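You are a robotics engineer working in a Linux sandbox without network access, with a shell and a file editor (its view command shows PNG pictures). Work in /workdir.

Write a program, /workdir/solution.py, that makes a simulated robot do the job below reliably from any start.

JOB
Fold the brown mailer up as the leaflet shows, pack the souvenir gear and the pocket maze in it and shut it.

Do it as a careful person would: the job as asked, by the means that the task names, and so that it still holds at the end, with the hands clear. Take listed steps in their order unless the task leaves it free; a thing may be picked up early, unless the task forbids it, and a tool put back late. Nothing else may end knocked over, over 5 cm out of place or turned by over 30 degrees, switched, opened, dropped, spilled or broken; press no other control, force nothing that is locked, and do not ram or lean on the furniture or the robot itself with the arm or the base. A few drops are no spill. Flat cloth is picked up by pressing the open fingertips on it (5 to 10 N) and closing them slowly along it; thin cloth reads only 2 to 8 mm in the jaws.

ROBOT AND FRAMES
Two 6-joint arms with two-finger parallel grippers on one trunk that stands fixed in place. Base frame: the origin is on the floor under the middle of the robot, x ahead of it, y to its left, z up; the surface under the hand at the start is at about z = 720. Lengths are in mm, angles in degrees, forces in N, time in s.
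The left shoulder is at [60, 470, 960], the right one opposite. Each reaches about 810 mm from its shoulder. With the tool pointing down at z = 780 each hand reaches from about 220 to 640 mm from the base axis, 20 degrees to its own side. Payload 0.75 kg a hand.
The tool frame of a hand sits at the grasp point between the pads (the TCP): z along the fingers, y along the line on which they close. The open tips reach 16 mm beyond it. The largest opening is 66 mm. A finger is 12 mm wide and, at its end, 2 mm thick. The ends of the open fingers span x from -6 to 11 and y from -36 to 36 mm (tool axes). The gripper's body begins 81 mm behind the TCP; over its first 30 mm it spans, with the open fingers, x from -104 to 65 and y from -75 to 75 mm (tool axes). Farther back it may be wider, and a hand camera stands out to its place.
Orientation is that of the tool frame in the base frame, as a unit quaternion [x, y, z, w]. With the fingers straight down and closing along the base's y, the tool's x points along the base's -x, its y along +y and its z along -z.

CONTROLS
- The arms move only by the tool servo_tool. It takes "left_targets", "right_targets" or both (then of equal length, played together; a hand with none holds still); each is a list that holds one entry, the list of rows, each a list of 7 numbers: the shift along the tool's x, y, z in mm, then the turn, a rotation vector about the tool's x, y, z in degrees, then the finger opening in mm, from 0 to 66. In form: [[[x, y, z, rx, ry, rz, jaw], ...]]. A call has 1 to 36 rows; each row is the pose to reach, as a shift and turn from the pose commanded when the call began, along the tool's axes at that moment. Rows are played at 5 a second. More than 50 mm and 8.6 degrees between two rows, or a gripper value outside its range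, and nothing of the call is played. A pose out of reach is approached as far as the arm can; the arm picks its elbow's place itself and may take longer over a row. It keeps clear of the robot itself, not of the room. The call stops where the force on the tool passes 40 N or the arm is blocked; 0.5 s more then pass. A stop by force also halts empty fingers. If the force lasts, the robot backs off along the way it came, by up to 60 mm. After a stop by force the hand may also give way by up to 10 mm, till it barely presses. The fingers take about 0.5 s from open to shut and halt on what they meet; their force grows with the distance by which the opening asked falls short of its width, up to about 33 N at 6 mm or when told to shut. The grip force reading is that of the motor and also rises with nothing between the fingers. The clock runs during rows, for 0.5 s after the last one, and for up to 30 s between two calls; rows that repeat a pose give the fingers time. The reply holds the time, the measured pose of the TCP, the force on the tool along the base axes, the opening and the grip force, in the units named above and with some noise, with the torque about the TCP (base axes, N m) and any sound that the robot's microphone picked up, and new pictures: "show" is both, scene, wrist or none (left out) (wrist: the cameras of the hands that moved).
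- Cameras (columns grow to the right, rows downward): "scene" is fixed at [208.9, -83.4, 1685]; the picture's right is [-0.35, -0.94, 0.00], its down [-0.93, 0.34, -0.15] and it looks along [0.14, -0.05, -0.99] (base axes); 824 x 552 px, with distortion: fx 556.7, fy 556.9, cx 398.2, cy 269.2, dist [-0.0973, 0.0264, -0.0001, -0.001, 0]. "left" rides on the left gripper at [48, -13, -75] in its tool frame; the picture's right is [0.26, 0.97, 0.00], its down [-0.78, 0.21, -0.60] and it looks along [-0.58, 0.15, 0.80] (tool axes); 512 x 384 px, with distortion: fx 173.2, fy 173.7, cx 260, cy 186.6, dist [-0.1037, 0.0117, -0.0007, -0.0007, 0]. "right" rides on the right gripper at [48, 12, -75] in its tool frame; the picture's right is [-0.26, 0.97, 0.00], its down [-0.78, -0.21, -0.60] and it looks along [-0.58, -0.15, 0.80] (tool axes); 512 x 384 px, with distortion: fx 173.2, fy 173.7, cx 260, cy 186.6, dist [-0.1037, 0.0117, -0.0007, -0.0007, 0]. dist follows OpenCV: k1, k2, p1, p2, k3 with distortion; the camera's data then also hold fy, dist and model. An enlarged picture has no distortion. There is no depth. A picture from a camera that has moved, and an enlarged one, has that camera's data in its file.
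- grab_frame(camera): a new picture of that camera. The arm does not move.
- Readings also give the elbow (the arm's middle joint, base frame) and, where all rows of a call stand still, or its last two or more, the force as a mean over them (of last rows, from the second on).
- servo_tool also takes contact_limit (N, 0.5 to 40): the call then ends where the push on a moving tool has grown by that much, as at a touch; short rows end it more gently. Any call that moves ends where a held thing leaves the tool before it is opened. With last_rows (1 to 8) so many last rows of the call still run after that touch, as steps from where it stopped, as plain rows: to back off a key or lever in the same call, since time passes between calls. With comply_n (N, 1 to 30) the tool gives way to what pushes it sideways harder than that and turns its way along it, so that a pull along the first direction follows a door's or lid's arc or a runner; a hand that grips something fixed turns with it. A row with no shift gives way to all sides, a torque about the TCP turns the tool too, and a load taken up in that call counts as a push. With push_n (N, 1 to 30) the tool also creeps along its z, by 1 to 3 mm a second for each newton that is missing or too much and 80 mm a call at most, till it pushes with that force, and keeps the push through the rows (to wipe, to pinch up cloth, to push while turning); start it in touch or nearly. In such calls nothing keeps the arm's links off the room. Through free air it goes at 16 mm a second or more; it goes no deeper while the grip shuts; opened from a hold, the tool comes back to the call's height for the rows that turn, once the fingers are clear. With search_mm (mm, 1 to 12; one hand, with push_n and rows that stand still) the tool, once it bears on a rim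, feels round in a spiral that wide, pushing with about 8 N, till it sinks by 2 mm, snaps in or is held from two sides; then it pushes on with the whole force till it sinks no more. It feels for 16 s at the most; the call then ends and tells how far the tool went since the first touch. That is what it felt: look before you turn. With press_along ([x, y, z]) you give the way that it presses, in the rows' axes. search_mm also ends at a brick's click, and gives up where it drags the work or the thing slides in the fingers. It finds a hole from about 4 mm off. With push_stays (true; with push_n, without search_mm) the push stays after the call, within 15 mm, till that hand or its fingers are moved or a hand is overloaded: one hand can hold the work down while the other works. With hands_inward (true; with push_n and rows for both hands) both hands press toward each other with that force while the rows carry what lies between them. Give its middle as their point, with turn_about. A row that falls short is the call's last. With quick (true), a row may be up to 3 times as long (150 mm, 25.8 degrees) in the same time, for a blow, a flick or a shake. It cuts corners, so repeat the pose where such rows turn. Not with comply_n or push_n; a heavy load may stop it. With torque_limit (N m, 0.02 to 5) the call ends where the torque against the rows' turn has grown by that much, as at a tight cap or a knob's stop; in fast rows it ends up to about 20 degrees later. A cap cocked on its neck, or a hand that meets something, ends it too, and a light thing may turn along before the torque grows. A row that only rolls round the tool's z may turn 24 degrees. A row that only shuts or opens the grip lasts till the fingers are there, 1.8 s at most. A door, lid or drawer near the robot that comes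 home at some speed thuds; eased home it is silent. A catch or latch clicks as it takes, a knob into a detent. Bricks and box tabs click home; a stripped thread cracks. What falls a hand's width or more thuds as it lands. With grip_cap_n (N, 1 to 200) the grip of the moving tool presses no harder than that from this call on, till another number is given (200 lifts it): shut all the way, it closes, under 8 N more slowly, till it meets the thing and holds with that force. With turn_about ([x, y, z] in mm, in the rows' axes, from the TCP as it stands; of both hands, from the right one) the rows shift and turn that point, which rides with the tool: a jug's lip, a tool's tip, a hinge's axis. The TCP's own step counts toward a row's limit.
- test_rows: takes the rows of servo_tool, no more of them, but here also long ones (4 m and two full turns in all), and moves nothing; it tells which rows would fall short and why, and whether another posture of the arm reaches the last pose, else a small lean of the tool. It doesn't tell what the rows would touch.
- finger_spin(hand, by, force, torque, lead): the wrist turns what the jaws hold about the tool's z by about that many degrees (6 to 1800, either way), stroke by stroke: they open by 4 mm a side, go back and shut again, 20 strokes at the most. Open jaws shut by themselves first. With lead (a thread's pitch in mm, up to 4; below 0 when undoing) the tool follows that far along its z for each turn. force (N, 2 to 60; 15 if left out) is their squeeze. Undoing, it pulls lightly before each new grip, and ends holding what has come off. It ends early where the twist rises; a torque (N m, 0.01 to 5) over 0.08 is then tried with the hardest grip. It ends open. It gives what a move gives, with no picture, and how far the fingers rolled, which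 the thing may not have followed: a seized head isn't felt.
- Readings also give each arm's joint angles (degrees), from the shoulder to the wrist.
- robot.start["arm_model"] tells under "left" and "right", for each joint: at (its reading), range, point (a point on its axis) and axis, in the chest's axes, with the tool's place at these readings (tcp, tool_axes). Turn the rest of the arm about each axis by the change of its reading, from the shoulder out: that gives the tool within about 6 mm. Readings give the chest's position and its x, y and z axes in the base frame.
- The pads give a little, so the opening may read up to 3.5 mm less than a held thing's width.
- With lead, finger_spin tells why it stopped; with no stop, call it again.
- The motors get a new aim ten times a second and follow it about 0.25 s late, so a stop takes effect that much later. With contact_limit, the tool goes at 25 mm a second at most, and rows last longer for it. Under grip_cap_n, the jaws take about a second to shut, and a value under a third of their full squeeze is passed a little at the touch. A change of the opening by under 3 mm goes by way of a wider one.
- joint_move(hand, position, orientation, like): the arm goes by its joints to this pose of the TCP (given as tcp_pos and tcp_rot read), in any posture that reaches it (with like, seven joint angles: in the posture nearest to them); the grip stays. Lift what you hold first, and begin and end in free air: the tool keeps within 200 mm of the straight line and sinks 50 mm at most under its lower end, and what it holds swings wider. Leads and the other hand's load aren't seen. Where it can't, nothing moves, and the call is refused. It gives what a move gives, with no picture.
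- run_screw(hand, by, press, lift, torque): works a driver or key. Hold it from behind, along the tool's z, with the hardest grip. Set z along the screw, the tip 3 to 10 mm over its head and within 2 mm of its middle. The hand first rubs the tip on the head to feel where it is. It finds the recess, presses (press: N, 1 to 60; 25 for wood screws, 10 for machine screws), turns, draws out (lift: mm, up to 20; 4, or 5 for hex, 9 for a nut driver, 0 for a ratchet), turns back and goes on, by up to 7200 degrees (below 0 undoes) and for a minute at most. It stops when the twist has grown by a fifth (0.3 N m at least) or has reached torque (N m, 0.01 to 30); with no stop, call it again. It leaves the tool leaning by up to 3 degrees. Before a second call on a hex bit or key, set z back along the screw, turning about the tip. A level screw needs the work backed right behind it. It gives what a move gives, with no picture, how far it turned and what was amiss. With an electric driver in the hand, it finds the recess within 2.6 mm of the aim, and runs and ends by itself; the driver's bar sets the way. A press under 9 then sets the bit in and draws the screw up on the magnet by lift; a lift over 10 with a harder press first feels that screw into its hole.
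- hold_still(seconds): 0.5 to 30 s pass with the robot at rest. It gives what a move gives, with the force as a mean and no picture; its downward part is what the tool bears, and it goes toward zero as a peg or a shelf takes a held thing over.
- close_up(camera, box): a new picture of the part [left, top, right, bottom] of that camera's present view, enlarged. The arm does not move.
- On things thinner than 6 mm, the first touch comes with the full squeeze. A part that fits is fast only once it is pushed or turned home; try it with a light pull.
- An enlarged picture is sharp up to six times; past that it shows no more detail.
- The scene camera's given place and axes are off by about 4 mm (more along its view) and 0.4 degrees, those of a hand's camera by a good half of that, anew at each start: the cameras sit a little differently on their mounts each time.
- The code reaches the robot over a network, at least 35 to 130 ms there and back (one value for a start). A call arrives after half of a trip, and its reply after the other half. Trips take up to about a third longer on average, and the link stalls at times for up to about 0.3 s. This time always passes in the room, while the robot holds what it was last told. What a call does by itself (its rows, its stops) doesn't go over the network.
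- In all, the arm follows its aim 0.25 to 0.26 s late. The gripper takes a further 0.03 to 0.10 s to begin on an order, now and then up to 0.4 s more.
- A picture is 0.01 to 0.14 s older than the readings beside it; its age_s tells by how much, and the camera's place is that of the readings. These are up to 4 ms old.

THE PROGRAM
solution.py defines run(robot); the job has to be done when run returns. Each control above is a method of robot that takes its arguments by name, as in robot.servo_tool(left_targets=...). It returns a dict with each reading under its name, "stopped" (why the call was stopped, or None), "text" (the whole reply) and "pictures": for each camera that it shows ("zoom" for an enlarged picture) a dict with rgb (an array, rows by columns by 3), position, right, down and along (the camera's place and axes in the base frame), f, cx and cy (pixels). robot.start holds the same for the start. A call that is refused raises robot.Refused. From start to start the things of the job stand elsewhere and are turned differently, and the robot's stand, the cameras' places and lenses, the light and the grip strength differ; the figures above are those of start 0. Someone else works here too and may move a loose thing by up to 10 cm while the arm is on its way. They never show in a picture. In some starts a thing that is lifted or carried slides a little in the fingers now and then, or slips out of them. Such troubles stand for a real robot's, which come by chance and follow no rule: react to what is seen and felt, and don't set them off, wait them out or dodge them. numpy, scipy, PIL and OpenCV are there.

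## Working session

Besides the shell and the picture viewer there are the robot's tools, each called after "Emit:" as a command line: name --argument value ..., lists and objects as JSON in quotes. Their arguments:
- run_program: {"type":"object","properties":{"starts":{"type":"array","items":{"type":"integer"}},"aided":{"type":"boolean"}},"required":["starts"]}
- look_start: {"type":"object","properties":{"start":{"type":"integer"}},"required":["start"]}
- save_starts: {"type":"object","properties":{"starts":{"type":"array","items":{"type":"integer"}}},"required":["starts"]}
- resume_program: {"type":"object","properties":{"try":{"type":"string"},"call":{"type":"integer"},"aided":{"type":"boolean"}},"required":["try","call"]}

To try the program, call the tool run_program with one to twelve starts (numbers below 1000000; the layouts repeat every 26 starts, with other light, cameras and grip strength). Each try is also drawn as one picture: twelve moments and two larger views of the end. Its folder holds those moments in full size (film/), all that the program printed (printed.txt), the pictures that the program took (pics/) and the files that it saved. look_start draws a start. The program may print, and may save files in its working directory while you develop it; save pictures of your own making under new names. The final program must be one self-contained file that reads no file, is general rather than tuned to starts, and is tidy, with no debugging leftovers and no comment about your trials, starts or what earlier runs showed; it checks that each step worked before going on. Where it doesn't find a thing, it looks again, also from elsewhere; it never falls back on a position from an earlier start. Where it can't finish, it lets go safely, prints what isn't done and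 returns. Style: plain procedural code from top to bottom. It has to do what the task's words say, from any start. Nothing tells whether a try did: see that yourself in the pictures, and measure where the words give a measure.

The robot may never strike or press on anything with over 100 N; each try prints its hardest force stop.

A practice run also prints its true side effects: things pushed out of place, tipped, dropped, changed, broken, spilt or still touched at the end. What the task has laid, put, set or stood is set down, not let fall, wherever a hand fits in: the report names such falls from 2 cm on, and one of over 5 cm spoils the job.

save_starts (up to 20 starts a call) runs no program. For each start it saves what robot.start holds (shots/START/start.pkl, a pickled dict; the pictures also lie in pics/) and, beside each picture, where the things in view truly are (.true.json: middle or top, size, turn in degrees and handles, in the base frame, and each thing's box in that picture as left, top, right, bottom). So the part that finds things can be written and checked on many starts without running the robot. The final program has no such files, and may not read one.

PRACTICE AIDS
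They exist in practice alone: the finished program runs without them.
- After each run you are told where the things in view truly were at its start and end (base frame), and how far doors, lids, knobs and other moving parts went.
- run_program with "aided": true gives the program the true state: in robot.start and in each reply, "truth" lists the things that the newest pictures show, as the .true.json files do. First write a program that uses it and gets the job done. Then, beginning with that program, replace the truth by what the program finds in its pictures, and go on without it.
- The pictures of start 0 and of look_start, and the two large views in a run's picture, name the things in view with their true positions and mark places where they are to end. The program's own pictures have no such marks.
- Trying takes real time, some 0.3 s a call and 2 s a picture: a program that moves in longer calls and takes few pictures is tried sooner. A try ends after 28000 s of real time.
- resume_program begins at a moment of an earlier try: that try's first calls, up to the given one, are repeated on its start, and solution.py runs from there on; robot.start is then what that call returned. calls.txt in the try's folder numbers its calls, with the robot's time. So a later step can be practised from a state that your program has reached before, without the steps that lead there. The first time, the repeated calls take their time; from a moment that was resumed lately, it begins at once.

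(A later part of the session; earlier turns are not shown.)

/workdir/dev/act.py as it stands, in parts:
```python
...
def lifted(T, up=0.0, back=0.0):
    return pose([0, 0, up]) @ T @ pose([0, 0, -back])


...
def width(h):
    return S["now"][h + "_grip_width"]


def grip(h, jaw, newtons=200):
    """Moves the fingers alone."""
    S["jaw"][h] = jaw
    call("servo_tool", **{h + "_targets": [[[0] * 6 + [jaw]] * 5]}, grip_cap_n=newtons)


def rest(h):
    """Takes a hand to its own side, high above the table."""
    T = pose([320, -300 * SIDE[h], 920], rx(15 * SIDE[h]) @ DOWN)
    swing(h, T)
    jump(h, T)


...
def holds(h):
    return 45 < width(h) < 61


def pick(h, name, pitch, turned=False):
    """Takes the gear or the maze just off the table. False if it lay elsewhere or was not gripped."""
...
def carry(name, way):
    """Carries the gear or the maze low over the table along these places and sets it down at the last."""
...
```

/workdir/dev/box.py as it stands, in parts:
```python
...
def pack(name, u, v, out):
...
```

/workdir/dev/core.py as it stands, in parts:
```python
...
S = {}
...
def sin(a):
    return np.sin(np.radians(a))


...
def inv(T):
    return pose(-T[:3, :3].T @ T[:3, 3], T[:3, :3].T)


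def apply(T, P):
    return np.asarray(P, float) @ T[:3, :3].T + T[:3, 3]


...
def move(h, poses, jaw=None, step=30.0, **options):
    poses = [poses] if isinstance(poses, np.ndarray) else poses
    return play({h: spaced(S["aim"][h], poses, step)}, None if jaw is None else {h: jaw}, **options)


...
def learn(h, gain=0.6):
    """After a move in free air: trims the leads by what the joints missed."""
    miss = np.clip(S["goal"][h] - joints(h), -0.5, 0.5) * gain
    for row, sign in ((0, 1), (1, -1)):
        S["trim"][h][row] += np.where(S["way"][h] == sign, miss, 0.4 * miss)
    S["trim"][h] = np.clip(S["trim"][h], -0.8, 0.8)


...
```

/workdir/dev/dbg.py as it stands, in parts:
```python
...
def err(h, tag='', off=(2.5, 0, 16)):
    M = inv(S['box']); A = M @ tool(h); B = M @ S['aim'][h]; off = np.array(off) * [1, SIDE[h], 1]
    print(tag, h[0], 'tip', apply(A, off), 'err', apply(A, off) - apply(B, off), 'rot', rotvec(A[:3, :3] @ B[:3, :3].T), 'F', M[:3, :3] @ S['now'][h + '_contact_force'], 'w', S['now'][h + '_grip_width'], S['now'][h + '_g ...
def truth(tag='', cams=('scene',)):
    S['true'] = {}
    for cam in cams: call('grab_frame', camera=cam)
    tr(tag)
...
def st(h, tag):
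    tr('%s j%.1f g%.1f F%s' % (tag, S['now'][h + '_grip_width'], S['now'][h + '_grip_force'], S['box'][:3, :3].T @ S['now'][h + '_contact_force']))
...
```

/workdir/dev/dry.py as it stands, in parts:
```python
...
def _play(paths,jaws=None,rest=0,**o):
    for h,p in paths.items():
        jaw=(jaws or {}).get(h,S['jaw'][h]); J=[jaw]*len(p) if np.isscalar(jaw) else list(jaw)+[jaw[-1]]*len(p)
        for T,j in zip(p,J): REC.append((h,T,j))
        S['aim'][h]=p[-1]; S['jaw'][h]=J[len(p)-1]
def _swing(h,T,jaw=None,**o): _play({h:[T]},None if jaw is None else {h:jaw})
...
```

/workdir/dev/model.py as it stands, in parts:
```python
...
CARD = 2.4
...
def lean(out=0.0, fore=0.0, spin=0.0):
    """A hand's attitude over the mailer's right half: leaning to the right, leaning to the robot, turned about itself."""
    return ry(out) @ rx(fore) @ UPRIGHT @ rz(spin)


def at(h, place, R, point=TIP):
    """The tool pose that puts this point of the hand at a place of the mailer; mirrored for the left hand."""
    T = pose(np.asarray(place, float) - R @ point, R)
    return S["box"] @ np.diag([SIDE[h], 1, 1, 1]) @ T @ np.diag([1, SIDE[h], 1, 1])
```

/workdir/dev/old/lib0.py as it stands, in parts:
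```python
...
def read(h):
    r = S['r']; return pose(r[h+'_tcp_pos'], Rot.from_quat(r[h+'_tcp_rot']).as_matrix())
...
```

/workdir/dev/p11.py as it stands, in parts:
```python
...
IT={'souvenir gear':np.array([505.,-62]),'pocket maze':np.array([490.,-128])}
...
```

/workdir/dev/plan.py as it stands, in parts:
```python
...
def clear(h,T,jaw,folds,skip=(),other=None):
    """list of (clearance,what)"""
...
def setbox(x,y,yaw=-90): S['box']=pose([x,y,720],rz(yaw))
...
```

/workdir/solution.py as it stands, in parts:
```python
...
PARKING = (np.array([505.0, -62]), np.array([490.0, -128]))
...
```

```bash
cd /workdir/dev; cat box.py main.py r2.py plan.py dry.py p11.py pr.sh mk.sh show.py
```

```text
# ---------------------------------------------------------------- the side walls

def pinching(h, angle):
    return at(h, on("front", angle, [48, -90.4, CARD / 2]), rx(min(90 - angle, 12)) @ lean(20, 0, -90))


def pinch(h):
    """Takes hold of the front wall, sets it upright and bears down on it."""
    T = pinching(h, fold("front"))
    swing(h, lifted(T, 70), jaw=44)
    move(h, T, step=15)
    learn(h)
    move(h, T, jaw=0, rest=2)
    st(h, "pinched")  #D
    bear(h, 12)
    move(h, pinching(h, 90), step=3)
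    st(h, "upright")  #D


def unpinch(h):
    bear(h, 0)
    move(h, S["aim"][h], jaw=30, rest=1)
    move(h, lifted(S["aim"][h], 0, 70))


def raise_side(h):
    def fork(angle, r):
        return at(h, [88.3 + r * cos(angle), 0, 4.0 + r * sin(angle)], lean(57), (2.5, -33, 16))

    swing(h, lifted(fork(0, 140), 60), jaw=66)
    move(h, lifted(fork(0, 140), 8), step=15)
    settle(h)
    move(h, [fork(0, 136), fork(0, 106)], step=6)
    play({h: [fork(a, 102) for a in np.arange(2, 46, 3)]})
    play({h: [fork(a, 100) for a in np.arange(48, 101, 4)]})
    call("hold_still", seconds=3)
    play({h: [fork(a, 100) for a in np.arange(96, 50, -6)]})
    move(h, lifted(S["aim"][h], 30, 40))


def straddling(h, u, w, jaw=66.0, tilt=15.0, spin=180.0, fore=8.0, v=-23.0):
    """The pose with the inner fingertip at this place and the other one outside it."""
    return at(h, [u, v, w], lean(tilt, fore, spin), (2.5, -jaw / 2, 16))


def on_side(top, inner, reach):
    """The place on the inner wall's face, this far from its crease, with the outer wall upright."""
    return apply(placed("right inner", {"right outer": 90, "right top": top, "right inner": inner}), [154.1 + reach, 0, 0])[::2]


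def lean_on(h, down, inward=0.0):
    S["load"][h] = (S["box"][:3, :3] @ [-SIDE[h] * inward, 0, -down], TIP)


def roll_side(h):
    """Rolls the flap over the ears, squeezes it low down so that the tabs slide to their slots, and rocks them in."""
    def clamp(tilt):
        return at(h, [86, -16, 11], lean(tilt, 8, 180))

    swing(h, lifted(straddling(h, 190, 42, spin=202, fore=0), 50), jaw=66)
    move(h, [straddling(h, u, w, spin=spin, fore=fore)
             for u, w, spin, fore in ((190, 42, 202, 0), (160, 55, 200, 2), (123, 74, 196, 5), (92, 79, 192, 8))], step=8)
    for tops, down, inward in ((range(-10, 26, 5), 3, 6), (range(30, 61, 5), 6, 4), (range(65, 91, 5), 8, 2)):
        lean_on(h, down, inward)
        play({h: [straddling(h, *on_side(top, 32, 13), spin=190) for top in tops]})
    call("hold_still", seconds=2)
    lean_on(h, 4)
    play({h: [straddling(h, *on_side(90, 36 + 22 * f, 13 + 39 * f), 66, 15 - 12 * f, 190 - 10 * f, 8, -23 + 7 * f) for f in np.linspace(0, 1, 14)]})
    lean_on(h, 0)
    move(h, clamp(0))
    truth("down", (h,)); err(h)  #D
    grip(h, 0, 7)
    grip(h, 0, 16)
    truth("squeezed", (h,)); err(h)  #D
    lean_on(h, 6)
    for _ in range(2):
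        move(h, [clamp(6), clamp(-7)], rest=1)
        truth("rocked", (h,)); err(h)  #D
    lean_on(h, 0)
    move(h, clamp(-2))
    grip(h, 44)
    move(h, [lifted(clamp(10), 10), lifted(clamp(18), 85)])


def seat_side(h):
    press(h, at(h, [83, -25, 63], lean(15, 8, 225)), 20)
    truth("pressed", (h,)); err(h)  #D
    unpress(h)


def closed_side(h):
    return {f"{h} outer": 90, f"{h} top": 85, f"{h} inner": 95, f"{h} front ear": 90, f"{h} back ear": 90}


# ---------------------------------------------------------------- packing and shutting

PACK_PLACE = pose([330, 35, TABLE], rz(-90))


def slide_box(h, goal):
    """Moves the box by the front wall that the hand holds."""
    bear(h, 4)
    path = [box @ inv(S["box"]) @ S["aim"][h] for box in glide(goal)]
    play({h: path[1:]})
    S["box"] = goal


def pack(name, u, v, out):
    h, pitch = "right", 15
    beside = apply(S["box"], [160, -15, 0])[:2]
    around = [apply(S["box"], [175, 110, 0])[:2]] * int(apply(inv(S["box"]), [*S["items"][name], TABLE])[1] > 110)
    carry(name, [*around, beside])
    if not pick(h, name, pitch, True):
        return
    T = at(h, [u, v, CARD + 8 + 4 * sin(pitch)], lean(out, pitch, 180))
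    for place in ([lifted(S["aim"][h], 56), lifted(T, 72)], lifted(T, 12)):
        if move(h, place, step=20) or not holds(h):
            return
        learn(h)
    move(h, T, step=4)
    st(h, "down"); err(h)  #D
    grip(h, width(h) + 8)
    move(h, lifted(T, 110, 20), step=15)
    truth("packed", (h, "scene")); print(S["seen"])  #D


def hold_wall(h):
    """Leans on the top of a side wall with both open fingertips."""
    T = at(h, [87, -20, 62.6], lean(28, 4, 90))
    swing(h, lifted(T, 25, 50), jaw=46)
    move(h, lifted(T, 9))
    learn(h)
    move(h, T, step=3)
    bear(h, 22, TIP)


def on_lid(part, folds):
    return placed(part, {**S["folds"], **folds})


def fold_tuck(h):
    """Takes the tuck flap by its side and turns it over like a key."""
    def key(angle, u=52):
        F = on_lid("tuck", {"tuck": angle})
        return at(h, apply(F, [u, 241, CARD / 2]), F[:3, :3] @ rx(-90) @ lean(75, 0, 90))

    first = fold("tuck")
    swing(h, lifted(key(first), 0, 110), jaw=50)
    move(h, key(first), step=20)
    learn(h)
    grip(h, 0)
    truth("gripped", (h, "scene")); err(h)  #D
    play({h: [key(a) for a in np.arange(first, 126, 5)]})
    truth("turned", (h, "scene")); err(h)  #D
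    call("hold_still", seconds=3)
    play({h: [key(a) for a in range(120, 69, -7)]})
    grip(h, 24)
    move(h, lifted(S["aim"][h], 0, 100))


def fold_wing(h):
    """Leads a wing round with the front finger and squeezes it toward the lid, far enough for it to spring back to square."""
    def fork(angle, jaw=66.0, reach=38, give=0.0):
        F = on_lid("lid", {})
        place = apply(F, [77 + reach * cos(angle), 170, CARD / 2 + reach * sin(angle) + give])
        return at(h, place, F[:3, :3] @ rx(-90) @ lean(68, 0, -90), (2.5, jaw / 2, 16))

    first = fold(f"{h} wing")
    swing(h, lifted(fork(first - 40), 0, 80), jaw=66)
    move(h, fork(first - 40), step=20)
    learn(h)
    for angles in (np.arange(first - 30, 45, 6), range(48, 90, 6), range(90, 131, 5)):
        play({h: [fork(a, give=12 * max(cos(a), 0) * min(max(a, 0) / 20, 1)) for a in angles]})
        truth("led", (h, "scene")); err(h)  #D
    move(h, fork(148, 23, 36), jaw=23, step=5)
    truth("squeezed", (h, "scene")); err(h)  #D
    call("hold_still", seconds=5)
    move(h, fork(120, 66, 42), jaw=66, step=5)
    move(h, lifted(S["aim"][h], 0, 100), step=12)


def tent(h, slope, jaw, r=65.0, off=0.0):
    """The upright hand astride the tuck's crease, its rear fingertip on the lid, which slopes up by this angle."""
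    F = on_lid("lid", {"lid": 180 - fold("back") - slope})
    return at(h, apply(F, [30, 111.4 + r, -off]), lean(20, 0, -90), (6, -jaw / 2, 16))


def shut_lid(h):
    first = 180 - fold("back") - fold("lid")
    swing(h, lifted(tent(h, first, 66, 75, 12), 75), jaw=66)
    move(h, tent(h, first, 66, 75, 12), step=15)
    learn(h)
    truth("astride", (h, "scene")); err(h)  #D
    for slopes in (np.arange(first, 70, -3), range(69, 55, -3), range(54, 39, -2)):
        play({h: [tent(h, a, 66, np.interp(a, [40, 90], [65, 75])) for a in slopes]})
        truth("lowered", (h, "scene")); err(h)  #D
    jaws = np.linspace(62, 34, 8)
    play({h: [tent(h, 40, jaw) for jaw in jaws]}, {h: jaws}, rest=1)
    truth("bent", (h, "scene")); err(h)  #D
    play({h: [tent(h, a, 34) for a in range(38, 19, -2)]})
    truth("in", (h, "scene")); err(h)  #D
    play({h: [tent(h, 20, jaw) for jaw in (42, 50, 58, 66)]}, {h: (42, 50, 58, 66)})
    play({h: [tent(h, a, 66) for a in range(18, -3, -2)]})
    bear(h, 5)
    truth("shut", (h, "scene")); err(h)  #D
    call("hold_still", seconds=8)
    unpress(h)


def run(robot):
    begin(robot)
    try:
        get_bearings()
        for name in ITEMS:
            find_item(name)
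        repeat(lay_out, lambda: near(FLAT_PLACE), "the blank could not be laid out")
        park([S["box"]])
        rest("right")
        mark("laid out")  #D
        repeat(pry_wing, lambda: fold("left wing") > 8, "the wing could not be lifted")
        repeat(lift_back, lambda: fold("back") > 30, "the back wall could not be lifted")
        repeat(centre, lambda: near(WORK_PLACE), "the mailer could not be moved")
        mark("centred")  #D
        for h in HANDS[::-1]:
            repeat(lambda: pry_side(h), lambda: fold(f"{h} inner") > 7, f"the {h} side could not be lifted")
        repeat(pry_front, lambda: fold("front") > 8, "the front wall could not be lifted")
        mark("pried")  #D
        repeat(raise_front, lambda: fold("front") > 72, "the front wall does not stand")
        repeat(raise_back, lambda: fold("back") > 70, "the back wall does not stand")
        mark("walls")  #D
        for h in HANDS:
            fold_ears(h)
        for h in HANDS:
            rest(h)
        mark("ears")  #D
    except Failed as failure:
        print("Not done:", failure)


def run(robot):
    restore(robot, '053', 437); S['mute'] = 'left'
    try:
        h = 'right'
        T = at(h, [83, -25, 63], lean(15, 8, 225))
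        swing(h, lifted(T, 40), jaw=0)
        move(h, lifted(T, 8)); learn(h); move(h, T, step=3, show='both'); st(h, 'touch'); err(h)
        for n in (8, 14, 20, 26):
            bear(h, n, TIP, show='both'); st(h, n); err(h); print(S['reply']['text'][-300:] if n == 26 else '')
        unpress(h); truth('lifted', ('scene', 'right', 'left'))
        mark('pressed')
    except Failed as failure:
        print("Not done:", failure)
import os
D=os.path.dirname(os.path.abspath(__file__))
exec(open(D+'/core.py').read()); exec(open(D+'/model.py').read())
from scipy.spatial import cKDTree
np.set_printoptions(precision=1,suppress=True,linewidth=200)
def boxpts(x0,x1,y0,y1,z0,z1,st=6):
    g=np.stack(np.meshgrid(*[np.linspace(a,b,max(2,int((b-a)/st)+2)) for a,b in((x0,x1),(y0,y1),(z0,z1))],indexing='ij'),-1)
    m=np.ones(g.shape[:3],bool); m[1:-1,1:-1,1:-1]=False
    return g[m]
def finger(jaw):
    P=[]
    for z in np.r_[np.arange(16,-20,-2.),np.arange(-20,-77,-4.)]:
        d=16-z; yi=jaw/2+0.095*d; yo=jaw/2+np.interp(d,[0,46,68,92],[2,20.5,27,27])
        x0=np.interp(d,[0,70,76,92],[-3.5,-26,-18,-18]); x1=np.interp(d,[0,66,76,92],[8.5,30,18,18])
        p=boxpts(x0,x1,yi,yo,z,z,4); P+= [p,p*[1,-1,1]]
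    return np.unique(np.vstack(P).round(2),axis=0)
BODY={'rail':boxpts(-20,20,-75,75,-101,-76),'motor':boxpts(-38,22,-22,22,-136,-90),'d405':np.vstack([boxpts(-113,-62,-24,24,-138,-100),boxpts(-62,-38,-24,24,-138,-115)]),
      'cam':np.vstack([boxpts(38,64,-24,24,-96,-73),boxpts(20,40,-16,16,-92,-84)]),'wrist':boxpts(-30,30,-30,30,-215,-136,10)}
_F={}
def cloud(jaw):
    j=int(round(jaw))
    if j not in _F:
        f=finger(j); d=dict(BODY); d['tip']=f[f[:,2]>4]; d['finger']=f[f[:,2]<=4]; _F[j]=d
    return _F[j]
def armpts(h,q):
    T,pts,pins=chain(h,q); a,b=pts[2],pts[3]; d=unit(b-a); e=unit(np.cross(d,[0,0,1])); f=np.cross(d,e)
    return np.array([a+(b-a)*t+30*(cos(k)*e+sin(k)*f) for t in np.linspace(0,1.05,22) for k in range(0,360,45)])
DT={}
for n,(_,_,_,o) in PANELS.items():
    im=np.full((900,900),255,np.uint8); cv2.fillPoly(im,[np.round((np.array(o)+450)*16).astype(np.int32)],0,shift=4); DT[n]=cv2.distanceTransform(im,cv2.DIST_L2,5)
ik=solve
def world(h,T,jaw):
    d={k:apply(T,p) for k,p in cloud(jaw).items()}; q=ik(h,T)
    if q is not None: d['arm']=armpts(h,q)
    return d,q
def clear(h,T,jaw,folds,skip=(),other=None):
    """list of (clearance,what)"""
    W,q=world(h,T,jaw); out=[]
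    if q is None: return [(-99,'reach')],None
    out+=[((q[2]-28)*1.0,'stretch'),((q[4]-8)*1.5,'q5'),(HIGH[4]-q[4],'q5max'),(165-abs(q[3]),'q4'),(165-abs(q[5]),'q6'),((HIGH[1]-q[1])*2,'q2'),((HIGH[2]-q[2]),'q3')]
    names=list(W); allp=np.vstack([W[k] for k in names]); lab=np.concatenate([[i]*len(W[k]) for i,k in enumerate(names)]); ok=lab!=names.index('tip')
    d=np.where(lab<names.index('tip'),allp[:,2]-720,99); out.append((d.min(),names[lab[d.argmin()]]+'-table'))
    d=np.maximum(allp[:,0]-170,allp[:,2]-852); out.append((d.min(),names[lab[d.argmin()]]+'-platform'))
    for n in PANELS:
        if n=='floor': continue
        p=apply(inv(S['box']@placed(n,folds)),allp); ij=np.clip(np.round(p[:,:2]+450).astype(int),0,899)
        d=np.hypot(DT[n][ij[:,1],ij[:,0]],np.maximum(np.abs(p[:,2]-1.2)-1.2,0))
        flat=abs(placed(n,folds)[2,2]-1)<1e-3 and placed(n,folds)[2,3]<1
        if flat or any(k in n for k in skip): d=np.where(lab<names.index('tip'),d,99)
        out.append((d.min(),names[lab[d.argmin()]]+'-'+n))
    if other is not None:
        d=other.query(allp[::2])[0]; out.append((d.min(),names[lab[::2][d.argmin()]]+'-other'))
    return sorted(out),q
def tree(h,T,jaw): return cKDTree(np.vstack(list(world(h,T,jaw)[0].values())))
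def report(tag,h,frames,skip=(),other=None,n=4):
    best={}; Q=[]
    for T,jaw,folds in frames:
        o,q=clear(h,T,jaw,folds,skip,other); Q.append(q)
        for c,w in o: best[w]=min(best.get(w,99),c)
    o=sorted((c,w) for w,c in best.items())
    if tag is not None:
        Qa=np.array([q for q in Q if q is not None]).reshape(-1,6)
        print(tag,' '.join('%s %.0f;'%(w,c) for c,w in o[:n]),'| q3',Qa[:,2].round()[[0,-1]] if len(Qa) else '','q4',Qa[:,3].round()[[0,-1]] if len(Qa) else '','q5min',Qa[:,4].min().round() if len(Qa) else '','q6',Qa[:,5].round()[[0,-1]] if len(Qa) else '')
    return o[0][0]
def draw(hands,folds,name='a'):
    ims=[]
    for ax in ((0,2),(1,2),(0,1)):
        im=np.full((520,620,3),255,np.uint8)
        def px(P): return np.round(np.c_[310+P[:,ax[0]]*1.1,(470 if ax[1]==2 else 330)-P[:,ax[1]]*1.1]).astype(np.int32)
        for h,T,jaw in hands:
            for p in px(apply(inv(S['box']),np.vstack(list(world(h,T,jaw)[0].values())))): cv2.circle(im,tuple(map(int,p)),0,(200,80,0) if h=='left' else (0,120,0),-1)
        for n,(_,_,_,o) in PANELS.items(): cv2.polylines(im,[px(apply(placed(n,folds),np.c_[o,[1.2]*len(o)]))],True,(0,60,200),1,cv2.LINE_AA)
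        ims.append(im)
    cv2.imwrite(f'/workdir/pics/{name}.png',np.hstack(ims))
def setbox(x,y,yaw=-90): S['box']=pose([x,y,720],rz(yaw))
def sym(**k):
    d={}
    for n,a in k.items():
        n=n.replace('_',' ')
        if n in PANELS: d[n]=a
        else:
            for h in HANDS: d[f'{h} {n}']=a
    return d
from plan import *
import plan
G=plan.__dict__
for f in ('see.py','cal.py','act.py','fold.py')+(('box.py',) if os.path.exists(D+'/box.py') else ()): exec(''.join(l for l in open(D+'/'+f) if not l.rstrip().endswith('#D')),G)
REC=[]
def _play(paths,jaws=None,rest=0,**o):
    for h,p in paths.items():
        jaw=(jaws or {}).get(h,S['jaw'][h]); J=[jaw]*len(p) if np.isscalar(jaw) else list(jaw)+[jaw[-1]]*len(p)
        for T,j in zip(p,J): REC.append((h,T,j))
        S['aim'][h]=p[-1]; S['jaw'][h]=J[len(p)-1]
def _swing(h,T,jaw=None,**o): _play({h:[T]},None if jaw is None else {h:jaw})
def _jump(h,T): S['aim'][h]=T
nop=lambda *a,**k: None
G.update(play=_play,swing=_swing,jump=_jump,learn=nop,settle=nop,call=nop,st=nop,tr=nop,err=nop,mark=nop,observe=lambda *a,**k: True,survey=nop,tool=lambda h:S['aim'][h])
import builtins; print=builtins.print
def dry(act,box,folds,items=None):
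    S.update(box=box.copy(),folds=dict(folds),jaw={h:66 for h in HANDS},load={},aim={h:pose([320,-300*SIDE[h],920],G['DOWN']) for h in HANDS},items=items or {'a':np.array([505.,-62])},now={'left_grip_width':53,'right_grip_width':53})
    REC.clear()
    try: act()
    except Failed as e: return {'fail':(-99,str(e))}
    out={}
    for i,(h,T,j) in enumerate(REC):
        q=solve(h,T)
        if q is None: w=(-np.round(np.linalg.norm(T[:3,3]-WRIST*T[:3,2]-[60,-470*SIDE[h],960])-604),'far@%d'%i)
        else:
            m=np.r_[q-LOW,HIGH-q]; w=(np.round(m.min()),'q%d%s@%d'%(m.argmin()%6+1,'-+'[m.argmin()//6],i))
        if h not in out or w[0]<out[h][0]: out[h]=w
    return out
def table(tag,act,folds,centre=(355,30),d=12,a=4):
    import builtins
    worst={}
    mid=dry(act,pose([*centre,720],rz(-90)),folds)
    for dx in (-d,d):
        for dy in (-d,d):
            for da in (-a,a):
                for h,w in dry(act,pose([centre[0]+dx,centre[1]+dy,720],rz(-90+da)),folds).items():
                    if h not in worst or w[0]<worst[h][0]: worst[h]=(w[0],w[1],dx,dy,da)
    f=lambda d:' '.join('%s:%s'%(h[0],' '.join(str(x) if isinstance(x,str) else '%d'%x for x in w)) for h,w in sorted(d.items()))
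    builtins.print('%-12s'%tag,f(mid),' || ',f(worst))
from dry import *
import dry as DR
g=lambda n:G[n]
G.update(truth=nop,snapshot=nop,spot=lambda v,n,p:p,holds=lambda h:True)
BOX={**g('closed_side')('left'),**g('closed_side')('right'),'front':87,'back':86,'lid':2,'left wing':15}
def holder(h): return at(h, [87, -20, 62.6], lean(28, 4, 90))
def go(tag,act,folds,skip=(),other=None,items=None,b=(330,35,-90),jaw=None):
    r=dry(act,pose([b[0],b[1],720],rz(b[2])),folds,items)
    if 'fail' in r: print(tag,r); return
    for h in HANDS:
        fr=[]; last=None
        for hh,T,j in REC:
            if hh==h:
                for X in ([T] if last is None else spaced(last,[T],15)): fr.append((X,j if jaw is None else jaw,folds))
                last=T
        if fr: report(tag+' '+h,h,fr,skip=skip,other=other,n=5)
IT={'souvenir gear':np.array([505.,-62]),'pocket maze':np.array([490.,-128])}
go('pack1',lambda:g('pack')('pocket maze',-33,13,5),BOX,items=dict(IT),jaw=58)
go('pack2',lambda:g('pack')('souvenir gear',27,-5,0),BOX,items=dict(IT),jaw=58)
print(g('easiest')([IT['souvenir gear'],np.array([315.,-125])]))
setbox(330,35)
go('hold',lambda:g('hold_wall')('left'),BOX,skip=('outer','top','inner','ear'))
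ol=tree('left',holder('left'),46); orr=tree('right',holder('right'),46)
go('tuck',lambda:g('fold_tuck')('right'),BOX,skip=('tuck',),other=ol)
go('wing',lambda:g('fold_wing')('right'),{**BOX,'tuck':70},skip=('right wing',),other=ol)
go('wing',lambda:g('fold_wing')('left'),{**BOX,'tuck':70,'right wing':88},skip=('left wing',),other=orr)
W={**BOX,'right wing':88,'left wing':88}
S['folds']=dict(W); h='left'
report('holder','right',[(holder('right'),46,{**W,'tuck':t,'lid':l}) for l,t in ((0,70),(20,70),(30,70),(40,70),(50,70),(54,110),(60,110),(75,100),(94,90))],skip=('outer','top','inner','ear'))
for a,j,t in ((90,66,70),(70,66,70),(55,66,70),(40,66,70),(40,34,115),(30,34,115),(20,34,115),(20,66,100),(10,66,95),(0,66,88)):
    report(f'tent {a} {j}',h,[(g('tent')(h,a,j,np.interp(a,[40,90],[65,75])),j,{**W,'tuck':t,'lid':180-86-a})],other=orr)
draw([(h,g('tent')(h,40,34),34),('right',holder('right'),46)],{**W,'tuck':115,'lid':54})
cat /workdir/runs/$1*/printed.txt | sed -E 's/ (lbe|lfe|liw|llw)=[-0-9.]+//g; s/TRUTH //; s/\.0,/,/g' | cut -c1-${2:-190}
cd /workdir/dev; cat core.py model.py see.py cal.py dbg.py act.py fold.py box.py "$@" > ../solution.py
import sys
from u import *
run=glob.glob('/workdir/runs/'+sys.argv[1]+'*')[0]
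pat=sys.argv[2].split(','); n=int(sys.argv[3]); sc=float(sys.argv[4]); sl=eval('np.s_['+(sys.argv[5] if len(sys.argv)>5 else ':')+']'); crop=eval('np.s_['+(sys.argv[6] if len(sys.argv)>6 else ':,:')+']')
f=sorted(x for p in pat for x in glob.glob(f'{run}/pics/*{p}*.png') if '000_' not in x) if pat!=['film'] else sorted(glob.glob(run+'/film/*.png'))
f=np.array(f)[sl]
ims=[]
for x in f:
    im=cv2.imread(x)[crop]; im=cv2.resize(im,None,fx=sc,fy=sc,interpolation=cv2.INTER_AREA if sc<1 else cv2.INTER_CUBIC); cv2.putText(im,os.path.basename(x)[:-4],(3,14),0,.5,(0,0,255),1); ims.append(im)
cv2.imwrite('/workdir/pics/a.png',tile(ims,n)); print(len(ims))
```

```bash
cd /workdir/dev; python3 p11.py; cat u.py; sh pr.sh 054 | head -40
```

```text
pack1 right d405-platform -5; d405-lid 0; d405-right wing 0; d405-tuck 0; finger-right wing 0; | q3 [71. 49.] q4 [  0. -13.] q5min 32.0 q6 [  -0. -109.]
pack2 right d405-platform -5; rail-right wing 0; finger-right inner 1; finger-right top 1; finger-right wing 2; | q3 [69. 69.] q4 [ -0. -15.] q5min 18.0 q6 [   0. -108.]
('right', 16)
hold left tip-front 8; rail-left wing 12; q5 17; finger-left wing 21; finger-lid 38; | q3 [125. 123.] q4 [38. 55.] q5min 20.0 q6 [104.  87.]
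tuck right finger-right wing 0; finger-lid 9; q4 17; tip-lid 30; tip-right wing 30; | q3 [118. 137.] q4 [ 97. 134.] q5min 52.0 q6 [ 44. -57.]
wing right tip-lid 3; rail-right wing 10; finger-tuck 13; q6 22; tip-tuck 38; | q3 [106. 117.] q4 [88. 96.] q5min 50.0 q6 [-133. -139.]
wing left tip-lid 3; rail-left wing 12; finger-tuck 13; q6 18; tip-tuck 38; | q3 [112. 123.] q4 [81. 89.] q5min 56.0 q6 [-138. -142.]
holder tip-right wing 3; tip-lid 4; tip-tuck 8; finger-lid 8; | q3 [110. 110.] q4 [40. 40.] q5min 21.0 q6 [109. 109.]
tent 90 66 tip-lid 0; finger-tuck 3; finger-left wing 22; q5 59; | q3 [93. 93.] q4 [18. 18.] q5min 47.0 q6 [-52. -52.]
tent 70 66 tip-lid 0; finger-tuck 3; finger-left wing 24; q5 54; | q3 [98. 98.] q4 [18. 18.] q5min 44.0 q6 [-50. -50.]
tent 55 66 tip-lid 0; tip-tuck 0; finger-left wing 28; q5 49; | q3 [101. 101.] q4 [18. 18.] q5min 41.0 q6 [-50. -50.]
tent 40 66 tip-lid 0; tip-tuck 0; finger-left wing 32; tip-front 41; | q3 [103. 103.] q4 [19. 19.] q5min 38.0 q6 [-50. -50.]
tent 40 34 tip-lid 0; tip-tuck 0; finger-left wing 26; q5 47; | q3 [101. 101.] q4 [19. 19.] q5min 39.0 q6 [-51. -51.]
tent 30 34 tip-lid 0; tip-tuck 0; finger-left wing 27; tip-front 37; | q3 [102. 102.] q4 [20. 20.] q5min 37.0 q6 [-51. -51.]
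tent 20 34 tip-lid 0; tip-tuck 0; tip-front 26; finger-left wing 29; | q3 [103. 103.] q4 [20. 20.] q5min 35.0 q6 [-52. -52.]
tent 20 66 tip-lid 0; tip-front 26; tip-tuck 27; finger-left wing 34; | q3 [106. 106.] q4 [20. 20.] q5min 34.0 q6 [-50. -50.]
tent 10 66 tip-lid 0; tip-front 20; tip-tuck 28; finger-left wing 34; | q3 [106. 106.] q4 [21. 21.] q5min 32.0 q6 [-51. -51.]
tent 0 66 tip-lid 0; tip-front 18; tip-tuck 28; q5 34; | q3 [107. 107.] q4 [22. 22.] q5min 30.0 q6 [-52. -52.]
import pickle,json,cv2,numpy as np,glob,os
def start(i): return pickle.load(open(f'/workdir/shots/{i}/start.pkl','rb'))
def truth(i):
    d={}
    for c in ['scene','left','right']:
        d.update({x['name']:x for x in json.load(open(f'/workdir/shots/{i}/pics/000_{c}.true.json'))['things']})
    return d
def loadpic(path):
    p=json.load(open(path.replace('.png','.json')))
    p={k:(np.array(v) if isinstance(v,list) else v) for k,v in p.items()}
    p['rgb']=cv2.imread(path)[:,:,::-1].copy()
    return p
def proj(p,P):
    P=np.asarray(P,float); d=P-p['position']
    z=d@p['along']; x=d@p['right']/z; y=d@p['down']/z
    if 'dist' in p and p['dist'] is not None:
        k1,k2,p1,p2,k3=p['dist']; r=x*x+y*y; g=1+k1*r+k2*r*r+k3*r**3
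        x,y=x*g+2*p1*x*y+p2*(r+2*x*x), y*g+p1*(r+2*y*y)+2*p2*x*y
    o=np.stack([p['cx']+p['f']*x,p['cy']+p.get('fy',p['f'])*y],-1)
    o[z<=0]=-1e4
    return o
def ray(p,uv):
    uv=np.asarray(uv,float).reshape(-1,1,2)
    K=np.array([[p['f'],0,p['cx']],[0,p.get('fy',p['f']),p['cy']],[0,0,1]])
    n=cv2.undistortPointsIter(uv,K,np.array(p.get('dist',np.zeros(5)),float),None,None,(3,50,1e-9)).reshape(-1,2)
    return n[:,:1]*p['right']+n[:,1:]*p['down']+p['along']
def onz(p,uv,z):
    r=ray(p,uv); return p['position']+r*((z-p['position'][2])/r[:,2:])
def top(p,z,x0,x1,y0,y1,s):
    xs=np.arange(x1,x0,-s); ys=np.arange(y1,y0,-s)
    X,Y=np.meshgrid(xs,ys,indexing='ij')
    uv=proj(p,np.stack([X,Y,np.full_like(X,z)],-1)).astype(np.float32)
    return cv2.remap(p['rgb'],uv[...,0],uv[...,1],cv2.INTER_LINEAR)
def tile(ims,n):
    ims=list(ims)
    h=max(i.shape[0] for i in ims); w=max(i.shape[1] for i in ims)
    ims=[cv2.copyMakeBorder(i,0,h-i.shape[0],0,w-i.shape[1],0) for i in ims]
    while len(ims)%n: ims.append(np.zeros_like(ims[0]))
    return np.vstack([np.hstack(ims[k:k+n]) for k in range(0,len(ims),n)])
touch j0.2 g15.6 F[ 0.3 -1.   6.8] [359, 30, 723.0] -92.0 1 bw=82.5 fw=88.3 rbe=89.4 rfe=89.5 riw=100.3 row=89.7 rwt=78.9
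 r tip [ 84.  -24.3  64.3] err [1.  0.7 1.3] rot [ 0.1 -0.2 -0. ] F [ 0.3 -1.   6.8] w 0.2 15.6
TEXT 441 ['heard: click, click']
8 j0.2 g16.0 F[-1.9  1.6 13.3] [360, 31, 723.0] -92.0 1 bw=82.5 fw=88.7 rbe=89.9 riw=98.6 row=89.8 rwt=80.6
 r tip [ 83.7 -25.1  62.3] err [ 0.7 -0.1 -0.7] rot [ 0.1 -0.1  0.1] F [-1.9  1.6 13.3] w 0.2 16.0

14 j0.2 g15.8 F[-1.4  0.6 17.3] [360, 31, 723.0] -92.0 1 bw=82.6 fw=88.7 rbe=90.1 riw=98.6 row=89.9 rwt=80.6
 r tip [ 83.6 -25.1  62.2] err [ 0.6 -0.1 -0.8] rot [ 0.1 -0.1  0.1] F [-1.4  0.6 17.3] w 0.2 15.8

20 j0.2 g15.6 F[ 1.8 -1.7 20.8] [360, 31, 723.0] -92.0 1 bw=82.6 fw=88.7 rbe=89.6 riw=97.5 row=89.6 rwt=81.9
 r tip [ 83.8 -25.1  61.9] err [ 0.8 -0.1 -1.1] rot [ 0.2 -0.2  0.1] F [ 1.8 -1.7 20.8] w 0.2 15.6

26 j0.2 g16.9 F[-2.   1.  25.4] [360, 31, 723.0] -92.0 1 bw=82.7 fw=88.7 rbe=89.4 riw=96.0 row=89.5 rwt=83.3
 r tip [ 83.8 -25.   61.7] err [ 0.8 -0.  -1.3] rot [ 0.2 -0.2  0.1] F [-2.   1.  25.4] w 0.2 16.9
joint angles: [56.5, 31.5, 0, 99.3, 2.7, 31.5, -77.0]
right_elbow: [173.7, -296.4, 1185.0]
right joints allow a turn about the tool's z of: [250, -100.0]
chest position: [-0.3, 0.1, 960.1]
chest axes: [[1, 0, 0.0002], [0, 1, 0.0], [-0.0002, 0, 1.0]]
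stops so far: 1, the hardest at 40 N
lifted [359, 31, 722.0] -92.0 1 bw=82.8 fw=88.7 rbe=89.5 riw=95.5 row=89.5 rwt=83.7
 None None None 
MARK pressed call 449 t 834.0
```

View /workdir/start0/pics/000_scene.png

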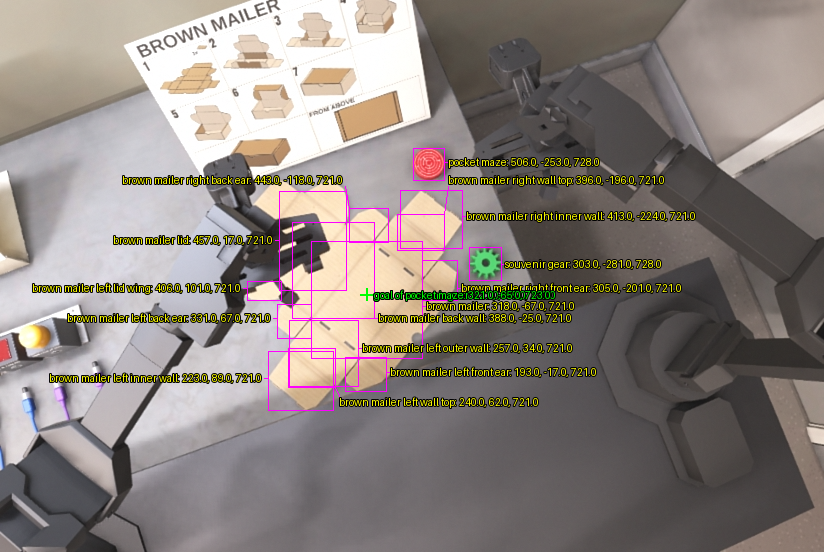

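```bash
cd /workdir/dev; python3 - <<'E'
import re
s=open('dry.py').read()
s=s.replace("def _swing(h,T,jaw=None,**o): _play({h:[T]},None if jaw is None else {h:jaw})\n","")
s=s.replace("swing=_swing,","")
open('dry.py','w').write(s)
s=open('plan.py').read()
s=s.replace("""    for T,jaw,folds in frames:
        o,q=clear(h,T,jaw,folds,skip,other); Q.append(q)
        for c,w in o: best[w]=min(best.get(w,99),c)
    o=sorted((c,w) for w,c in best.items())""","""    wh={}
    for T,jaw,folds in frames:
        o,q=clear(h,T,jaw,folds,skip,other); Q.append(q)
        for c,w in o:
            if c<best.get(w,99): best[w]=c; wh[w]=apply(inv(S['box']),T[:3,3]).round().astype(int)
    o=sorted((c,w+str(wh[w]).replace('  ',' ')) for w,c in best.items())""")
open('plan.py','w').write(s)
E
python3 p11.py | head -8
```

```text
pack1 right d405-platform[160 -22 24] -5; d405-lid[163 12 43] 0; d405-right wing[163 12 43] 0; d405-tuck[163 12 43] 0; finger-right wing[171 84 43] 0; | q3 [117.  49.] q4 [  0. -13.] q5min 32.0 q6 [  30. -109.]
pack2 right d405-platform[160 -22 24] -5; rail-right wing[137 141 43] 0; finger-right inner[ 27 -12 26] 1; finger-right top[ 27 -12 26] 1; finger-right wing[174 91 43] 2; | q3 [117.  69.] q4 [ -0. -15.] q5min 18.0 q6 [  30. -108.]
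('right', 16)
hold left tip-front[-97 -21 76] 8; rail-left wing[-97 -21 76] 12; q5[-97 -21 76] 17; finger-left wing[-101 -22  95] 21; finger-lid[-97 -21 76] 38; | q3 [121. 123.] q4 [ 2. 55.] q5min 20.0 q6 [37. 87.]
tuck right finger-right wing[ 68 35 145] 0; finger-lid[ 68 35 145] 9; q4[ 68 31 157] 17; tip-lid[ 92 26 175] 30; tip-right wing[ 92 26 175] 30; | q3 [121. 137.] q4 [  3. 134.] q5min 52.0 q6 [ 34. -57.]
wing right tip-lid[ 60 51 127] 3; rail-right wing[ 60 51 127] 10; finger-tuck[ 60 51 127] 13; q6[113 54 127] 22; tip-tuck[111 56 144] 38; | q3 [120. 117.] q4 [ 4. 96.] q5min 50.0 q6 [  25. -139.]
wing left tip-lid[-60 51 127] 3; rail-left wing[-60 51 127] 12; finger-tuck[-60 51 127] 13; q6[-113  54 127] 18; tip-tuck[-111  56 144] 38; | q3 [121. 123.] q4 [ 4. 89.] q5min 56.0 q6 [  25. -142.]
holder tip-right wing[ 97 -21 76] 3; tip-lid[ 97 -21 76] 4; tip-tuck[ 97 -21 76] 8; finger-lid[ 97 -21 76] 8; | q3 [110. 110.] q4 [40. 40.] q5min 21.0 q6 [109. 109.]
```

```bash
cd /workdir/dev; python3 - <<'E'
s=open('box.py').read()
a=s.index("def pack(name"); b=s.index("def hold_wall")
s=s[:a]+'''def pack(name, u, v, out):
    """Fetches a thing from the outer parking place, round the wing, and sets it down on the box's floor."""
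    h, pitch = "right", 15
    carry(name, [PARKING[1]])
    if not pick(h, name, pitch, True):
        return
    T = at(h, [u, v, CARD + 8 + 4 * sin(pitch)], lean(out, pitch, 180))
    way = [at(h, [*place, 82], lean(0, pitch, 180)) for place in ((182, 130), (182, 30), (150, v))]
    for place in ([*way, lifted(T, 72)], lifted(T, 12)):
        if move(h, place, step=25) or not holds(h):
            return
        learn(h)
    move(h, T, step=4)
    st(h, "down"); err(h)  #D
    grip(h, width(h) + 8)
    move(h, lifted(T, 110, 20), step=15)
    truth("packed", (h, "scene")); print(S["seen"])  #D


'''+s[b:]
open('box.py','w').write(s)
s=open('p11.py').read()
s=s.replace("-33,13,5","-32,13,5").replace("27,-5,0","26,-6,-3").replace("'back':86","'back':83").replace("S['aim'][h]=T","S['aim'][h]=T")
s=s.replace("items=dict(IT),jaw=58)\nprint","items=dict(IT),jaw=58)\n#print")
open('p11.py','w').write(s)
E
python3 p11.py | head -3
```

```text
pack1 right finger-right wing[182 98 97] 1; finger-left inner[-31  6 26] 1; finger-left top[-31  6 26] 2; finger-left front ear[-31  6 26] 7; finger-left outer[-31  6 26] 8; | q3 [120.  50.] q4 [ -0. -13.] q5min 41.0 q6 [  29. -109.]
pack2 right rail-right wing[109 162 70] 0; finger-right wing[182 98 97] 1; d405-tuck[169 134 102] 1; d405-platform[ 25 -13 30] 3; finger-right inner[ 25 -13 26] 5; | q3 [117.  65.] q4 [  0. -16.] q5min 22.0 q6 [  30. -108.]
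hold left tip-front[-97 -21 76] 8; rail-left wing[-97 -21 76] 13; q5[-97 -21 76] 17; finger-left wing[-101 -22  95] 28; rail-lid[-97 -21 76] 43; | q3 [121. 123.] q4 [ 2. 55.] q5min 20.0 q6 [37. 87.]
```

```bash
cd /workdir/dev; python3 - <<'E'
s=open('box.py').read()
s=s.replace("""    carry(name, [PARKING[1]])
    if not pick(h, name, pitch, True):""","""    carry(name, [PARKING[1]])
    rest(h)
    if not pick(h, name, pitch, True):""")
s=s.replace("((182, 130), (182, 30), (150, v))","((188, 140), (188, 30), (150, v))")
open('box.py','w').write(s)
s=open('p11.py').read()
s=s.replace("b=(330,35,-90)","b=B").replace("setbox(330,35)","setbox(*B)").replace("import dry as DR","import dry as DR, sys\nB=(float(sys.argv[1]),float(sys.argv[2]),float(sys.argv[3]))")
open('p11.py','w').write(s)
E
for b in "340 60 -90" "338 55 -84" ; do echo $b; python3 p11.py $b | head -8; done
```

```text
340 60 -90
pack1 right q2[-31  6 26] -2; stretch[-29  1 155] 1; finger-left inner[-31  6 26] 1; finger-left top[-31  6 26] 2; finger-right wing[188 100 97] 6; | q3 [123.  29.] q4 [  6. -12.] q5min 43.0 q6 [  27. -111.]
pack2 right rail-right wing[134 152 70] 0; finger-right inner[ 25 -13 26] 5; finger-right top[ 25 -13 26] 6; finger-right wing[188 100 97] 6; finger-front[ 25 -13 26] 7; | q3 [117.  52.] q4 [  0. -15.] q5min 22.0 q6 [  30. -110.]
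hold left tip-front[-97 -21 76] 8; rail-left wing[-97 -21 76] 13; q5[-97 -21 76] 19; finger-left wing[-101 -22  95] 28; rail-lid[-97 -21 76] 43; | q3 [121. 125.] q4 [ 2. 58.] q5min 21.0 q6 [37. 80.]
tuck right finger-right wing[ 68 43 146] 0; finger-lid[ 68 43 146] 9; q4[ 68 39 155] 17; tip-lid[ 92 35 176] 30; tip-right wing[ 92 35 176] 30; | q3 [120. 131.] q4 [  3. 134.] q5min 50.0 q6 [ 34. -51.]
wing right tip-lid[ 60 58 127] 3; rail-right wing[ 60 58 127] 10; finger-tuck[ 60 58 127] 13; q6[116 62 127] 31; tip-tuck[111 64 143] 38; | q3 [120. 110.] q4 [ 4. 94.] q5min 49.0 q6 [  25. -131.]
wing left tip-lid[-60 58 127] 3; rail-left wing[-60 58 127] 12; finger-tuck[-60 58 127] 13; q6[-113  61 127] 23; tip-tuck[-111  64 143] 38; | q3 [120. 119.] q4 [ 4. 83.] q5min 59.0 q6 [  25. -137.]
holder tip-right wing[ 97 -21 76] 3; tip-lid[ 97 -21 76] 3; finger-right wing[ 97 -21 76] 6; cam-tuck[ 97 -21 76] 8; | q3 [104. 104.] q4 [34. 34.] q5min 23.0 q6 [116. 116.]
tent 90 66 finger-tuck[-30 28 152] 0; tip-lid[-30 28 152] 0; finger-left wing[-30 28 152] 21; q5[-30 28 152] 59; | q3 [96. 96.] q4 [19. 19.] q5min 47.0 q6 [-56. -56.]
338 55 -84
pack1 right finger-left inner[-31  6 26] 1; finger-left top[-31  6 26] 2; q2[-31  6 26] 6; finger-right wing[188 100 97] 6; finger-left front ear[-31  6 26] 7; | q3 [123.  39.] q4 [  6. -11.] q5min 41.0 q6 [  27. -117.]
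pack2 right rail-right wing[145 139 70] 0; finger-right wing[147 135 81] 1; finger-right inner[ 25 -13 26] 5; finger-right top[ 25 -13 26] 6; finger-front[ 25 -13 26] 7; | q3 [117.  58.] q4 [  0. -15.] q5min 22.0 q6 [  30. -115.]
hold left tip-front[-97 -21 76] 8; q5[-97 -21 76] 12; rail-left wing[-97 -21 76] 13; finger-left wing[-101 -22  95] 28; q3[-120 -25 145] 42; | q3 [121. 127.] q4 [ 2. 60.] q5min 16.0 q6 [37. 87.]
tuck right finger-right wing[ 68 43 146] 0; finger-lid[ 68 43 146] 9; q4[ 68 40 153] 27; tip-lid[ 92 35 176] 30; tip-right wing[ 92 35 176] 30; | q3 [120. 125.] q4 [  3. 123.] q5min 53.0 q6 [ 34. -45.]
wing right tip-lid[ 60 58 127] 3; rail-right wing[ 60 58 127] 10; finger-tuck[ 60 58 127] 13; q6[116 62 127] 36; q2[120 123 121] 37; | q3 [119. 101.] q4 [ 4. 86.] q5min 54.0 q6 [  25. -126.]
wing left tip-lid[-60 58 127] 3; rail-left wing[-60 58 127] 12; finger-tuck[-60 58 127] 13; q6[-113  61 127] 18; tip-tuck[-111  64 143] 38; | q3 [121. 128.] q4 [ 4. 91.] q5min 56.0 q6 [  25. -141.]
holder tip-right wing[ 97 -21 76] 3; tip-lid[ 97 -21 76] 3; finger-right wing[ 97 -21 76] 6; cam-tuck[ 97 -21 76] 8; | q3 [103. 103.] q4 [38. 38.] q5min 27.0 q6 [105. 105.]
tent 90 66 finger-tuck[-30 28 152] 0; tip-lid[-30 28 152] 0; finger-left wing[-30 28 152] 21; q5[-30 28 152] 55; | q3 [97. 97.] q4 [17. 17.] q5min 45.0 q6 [-48. -48.]
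```

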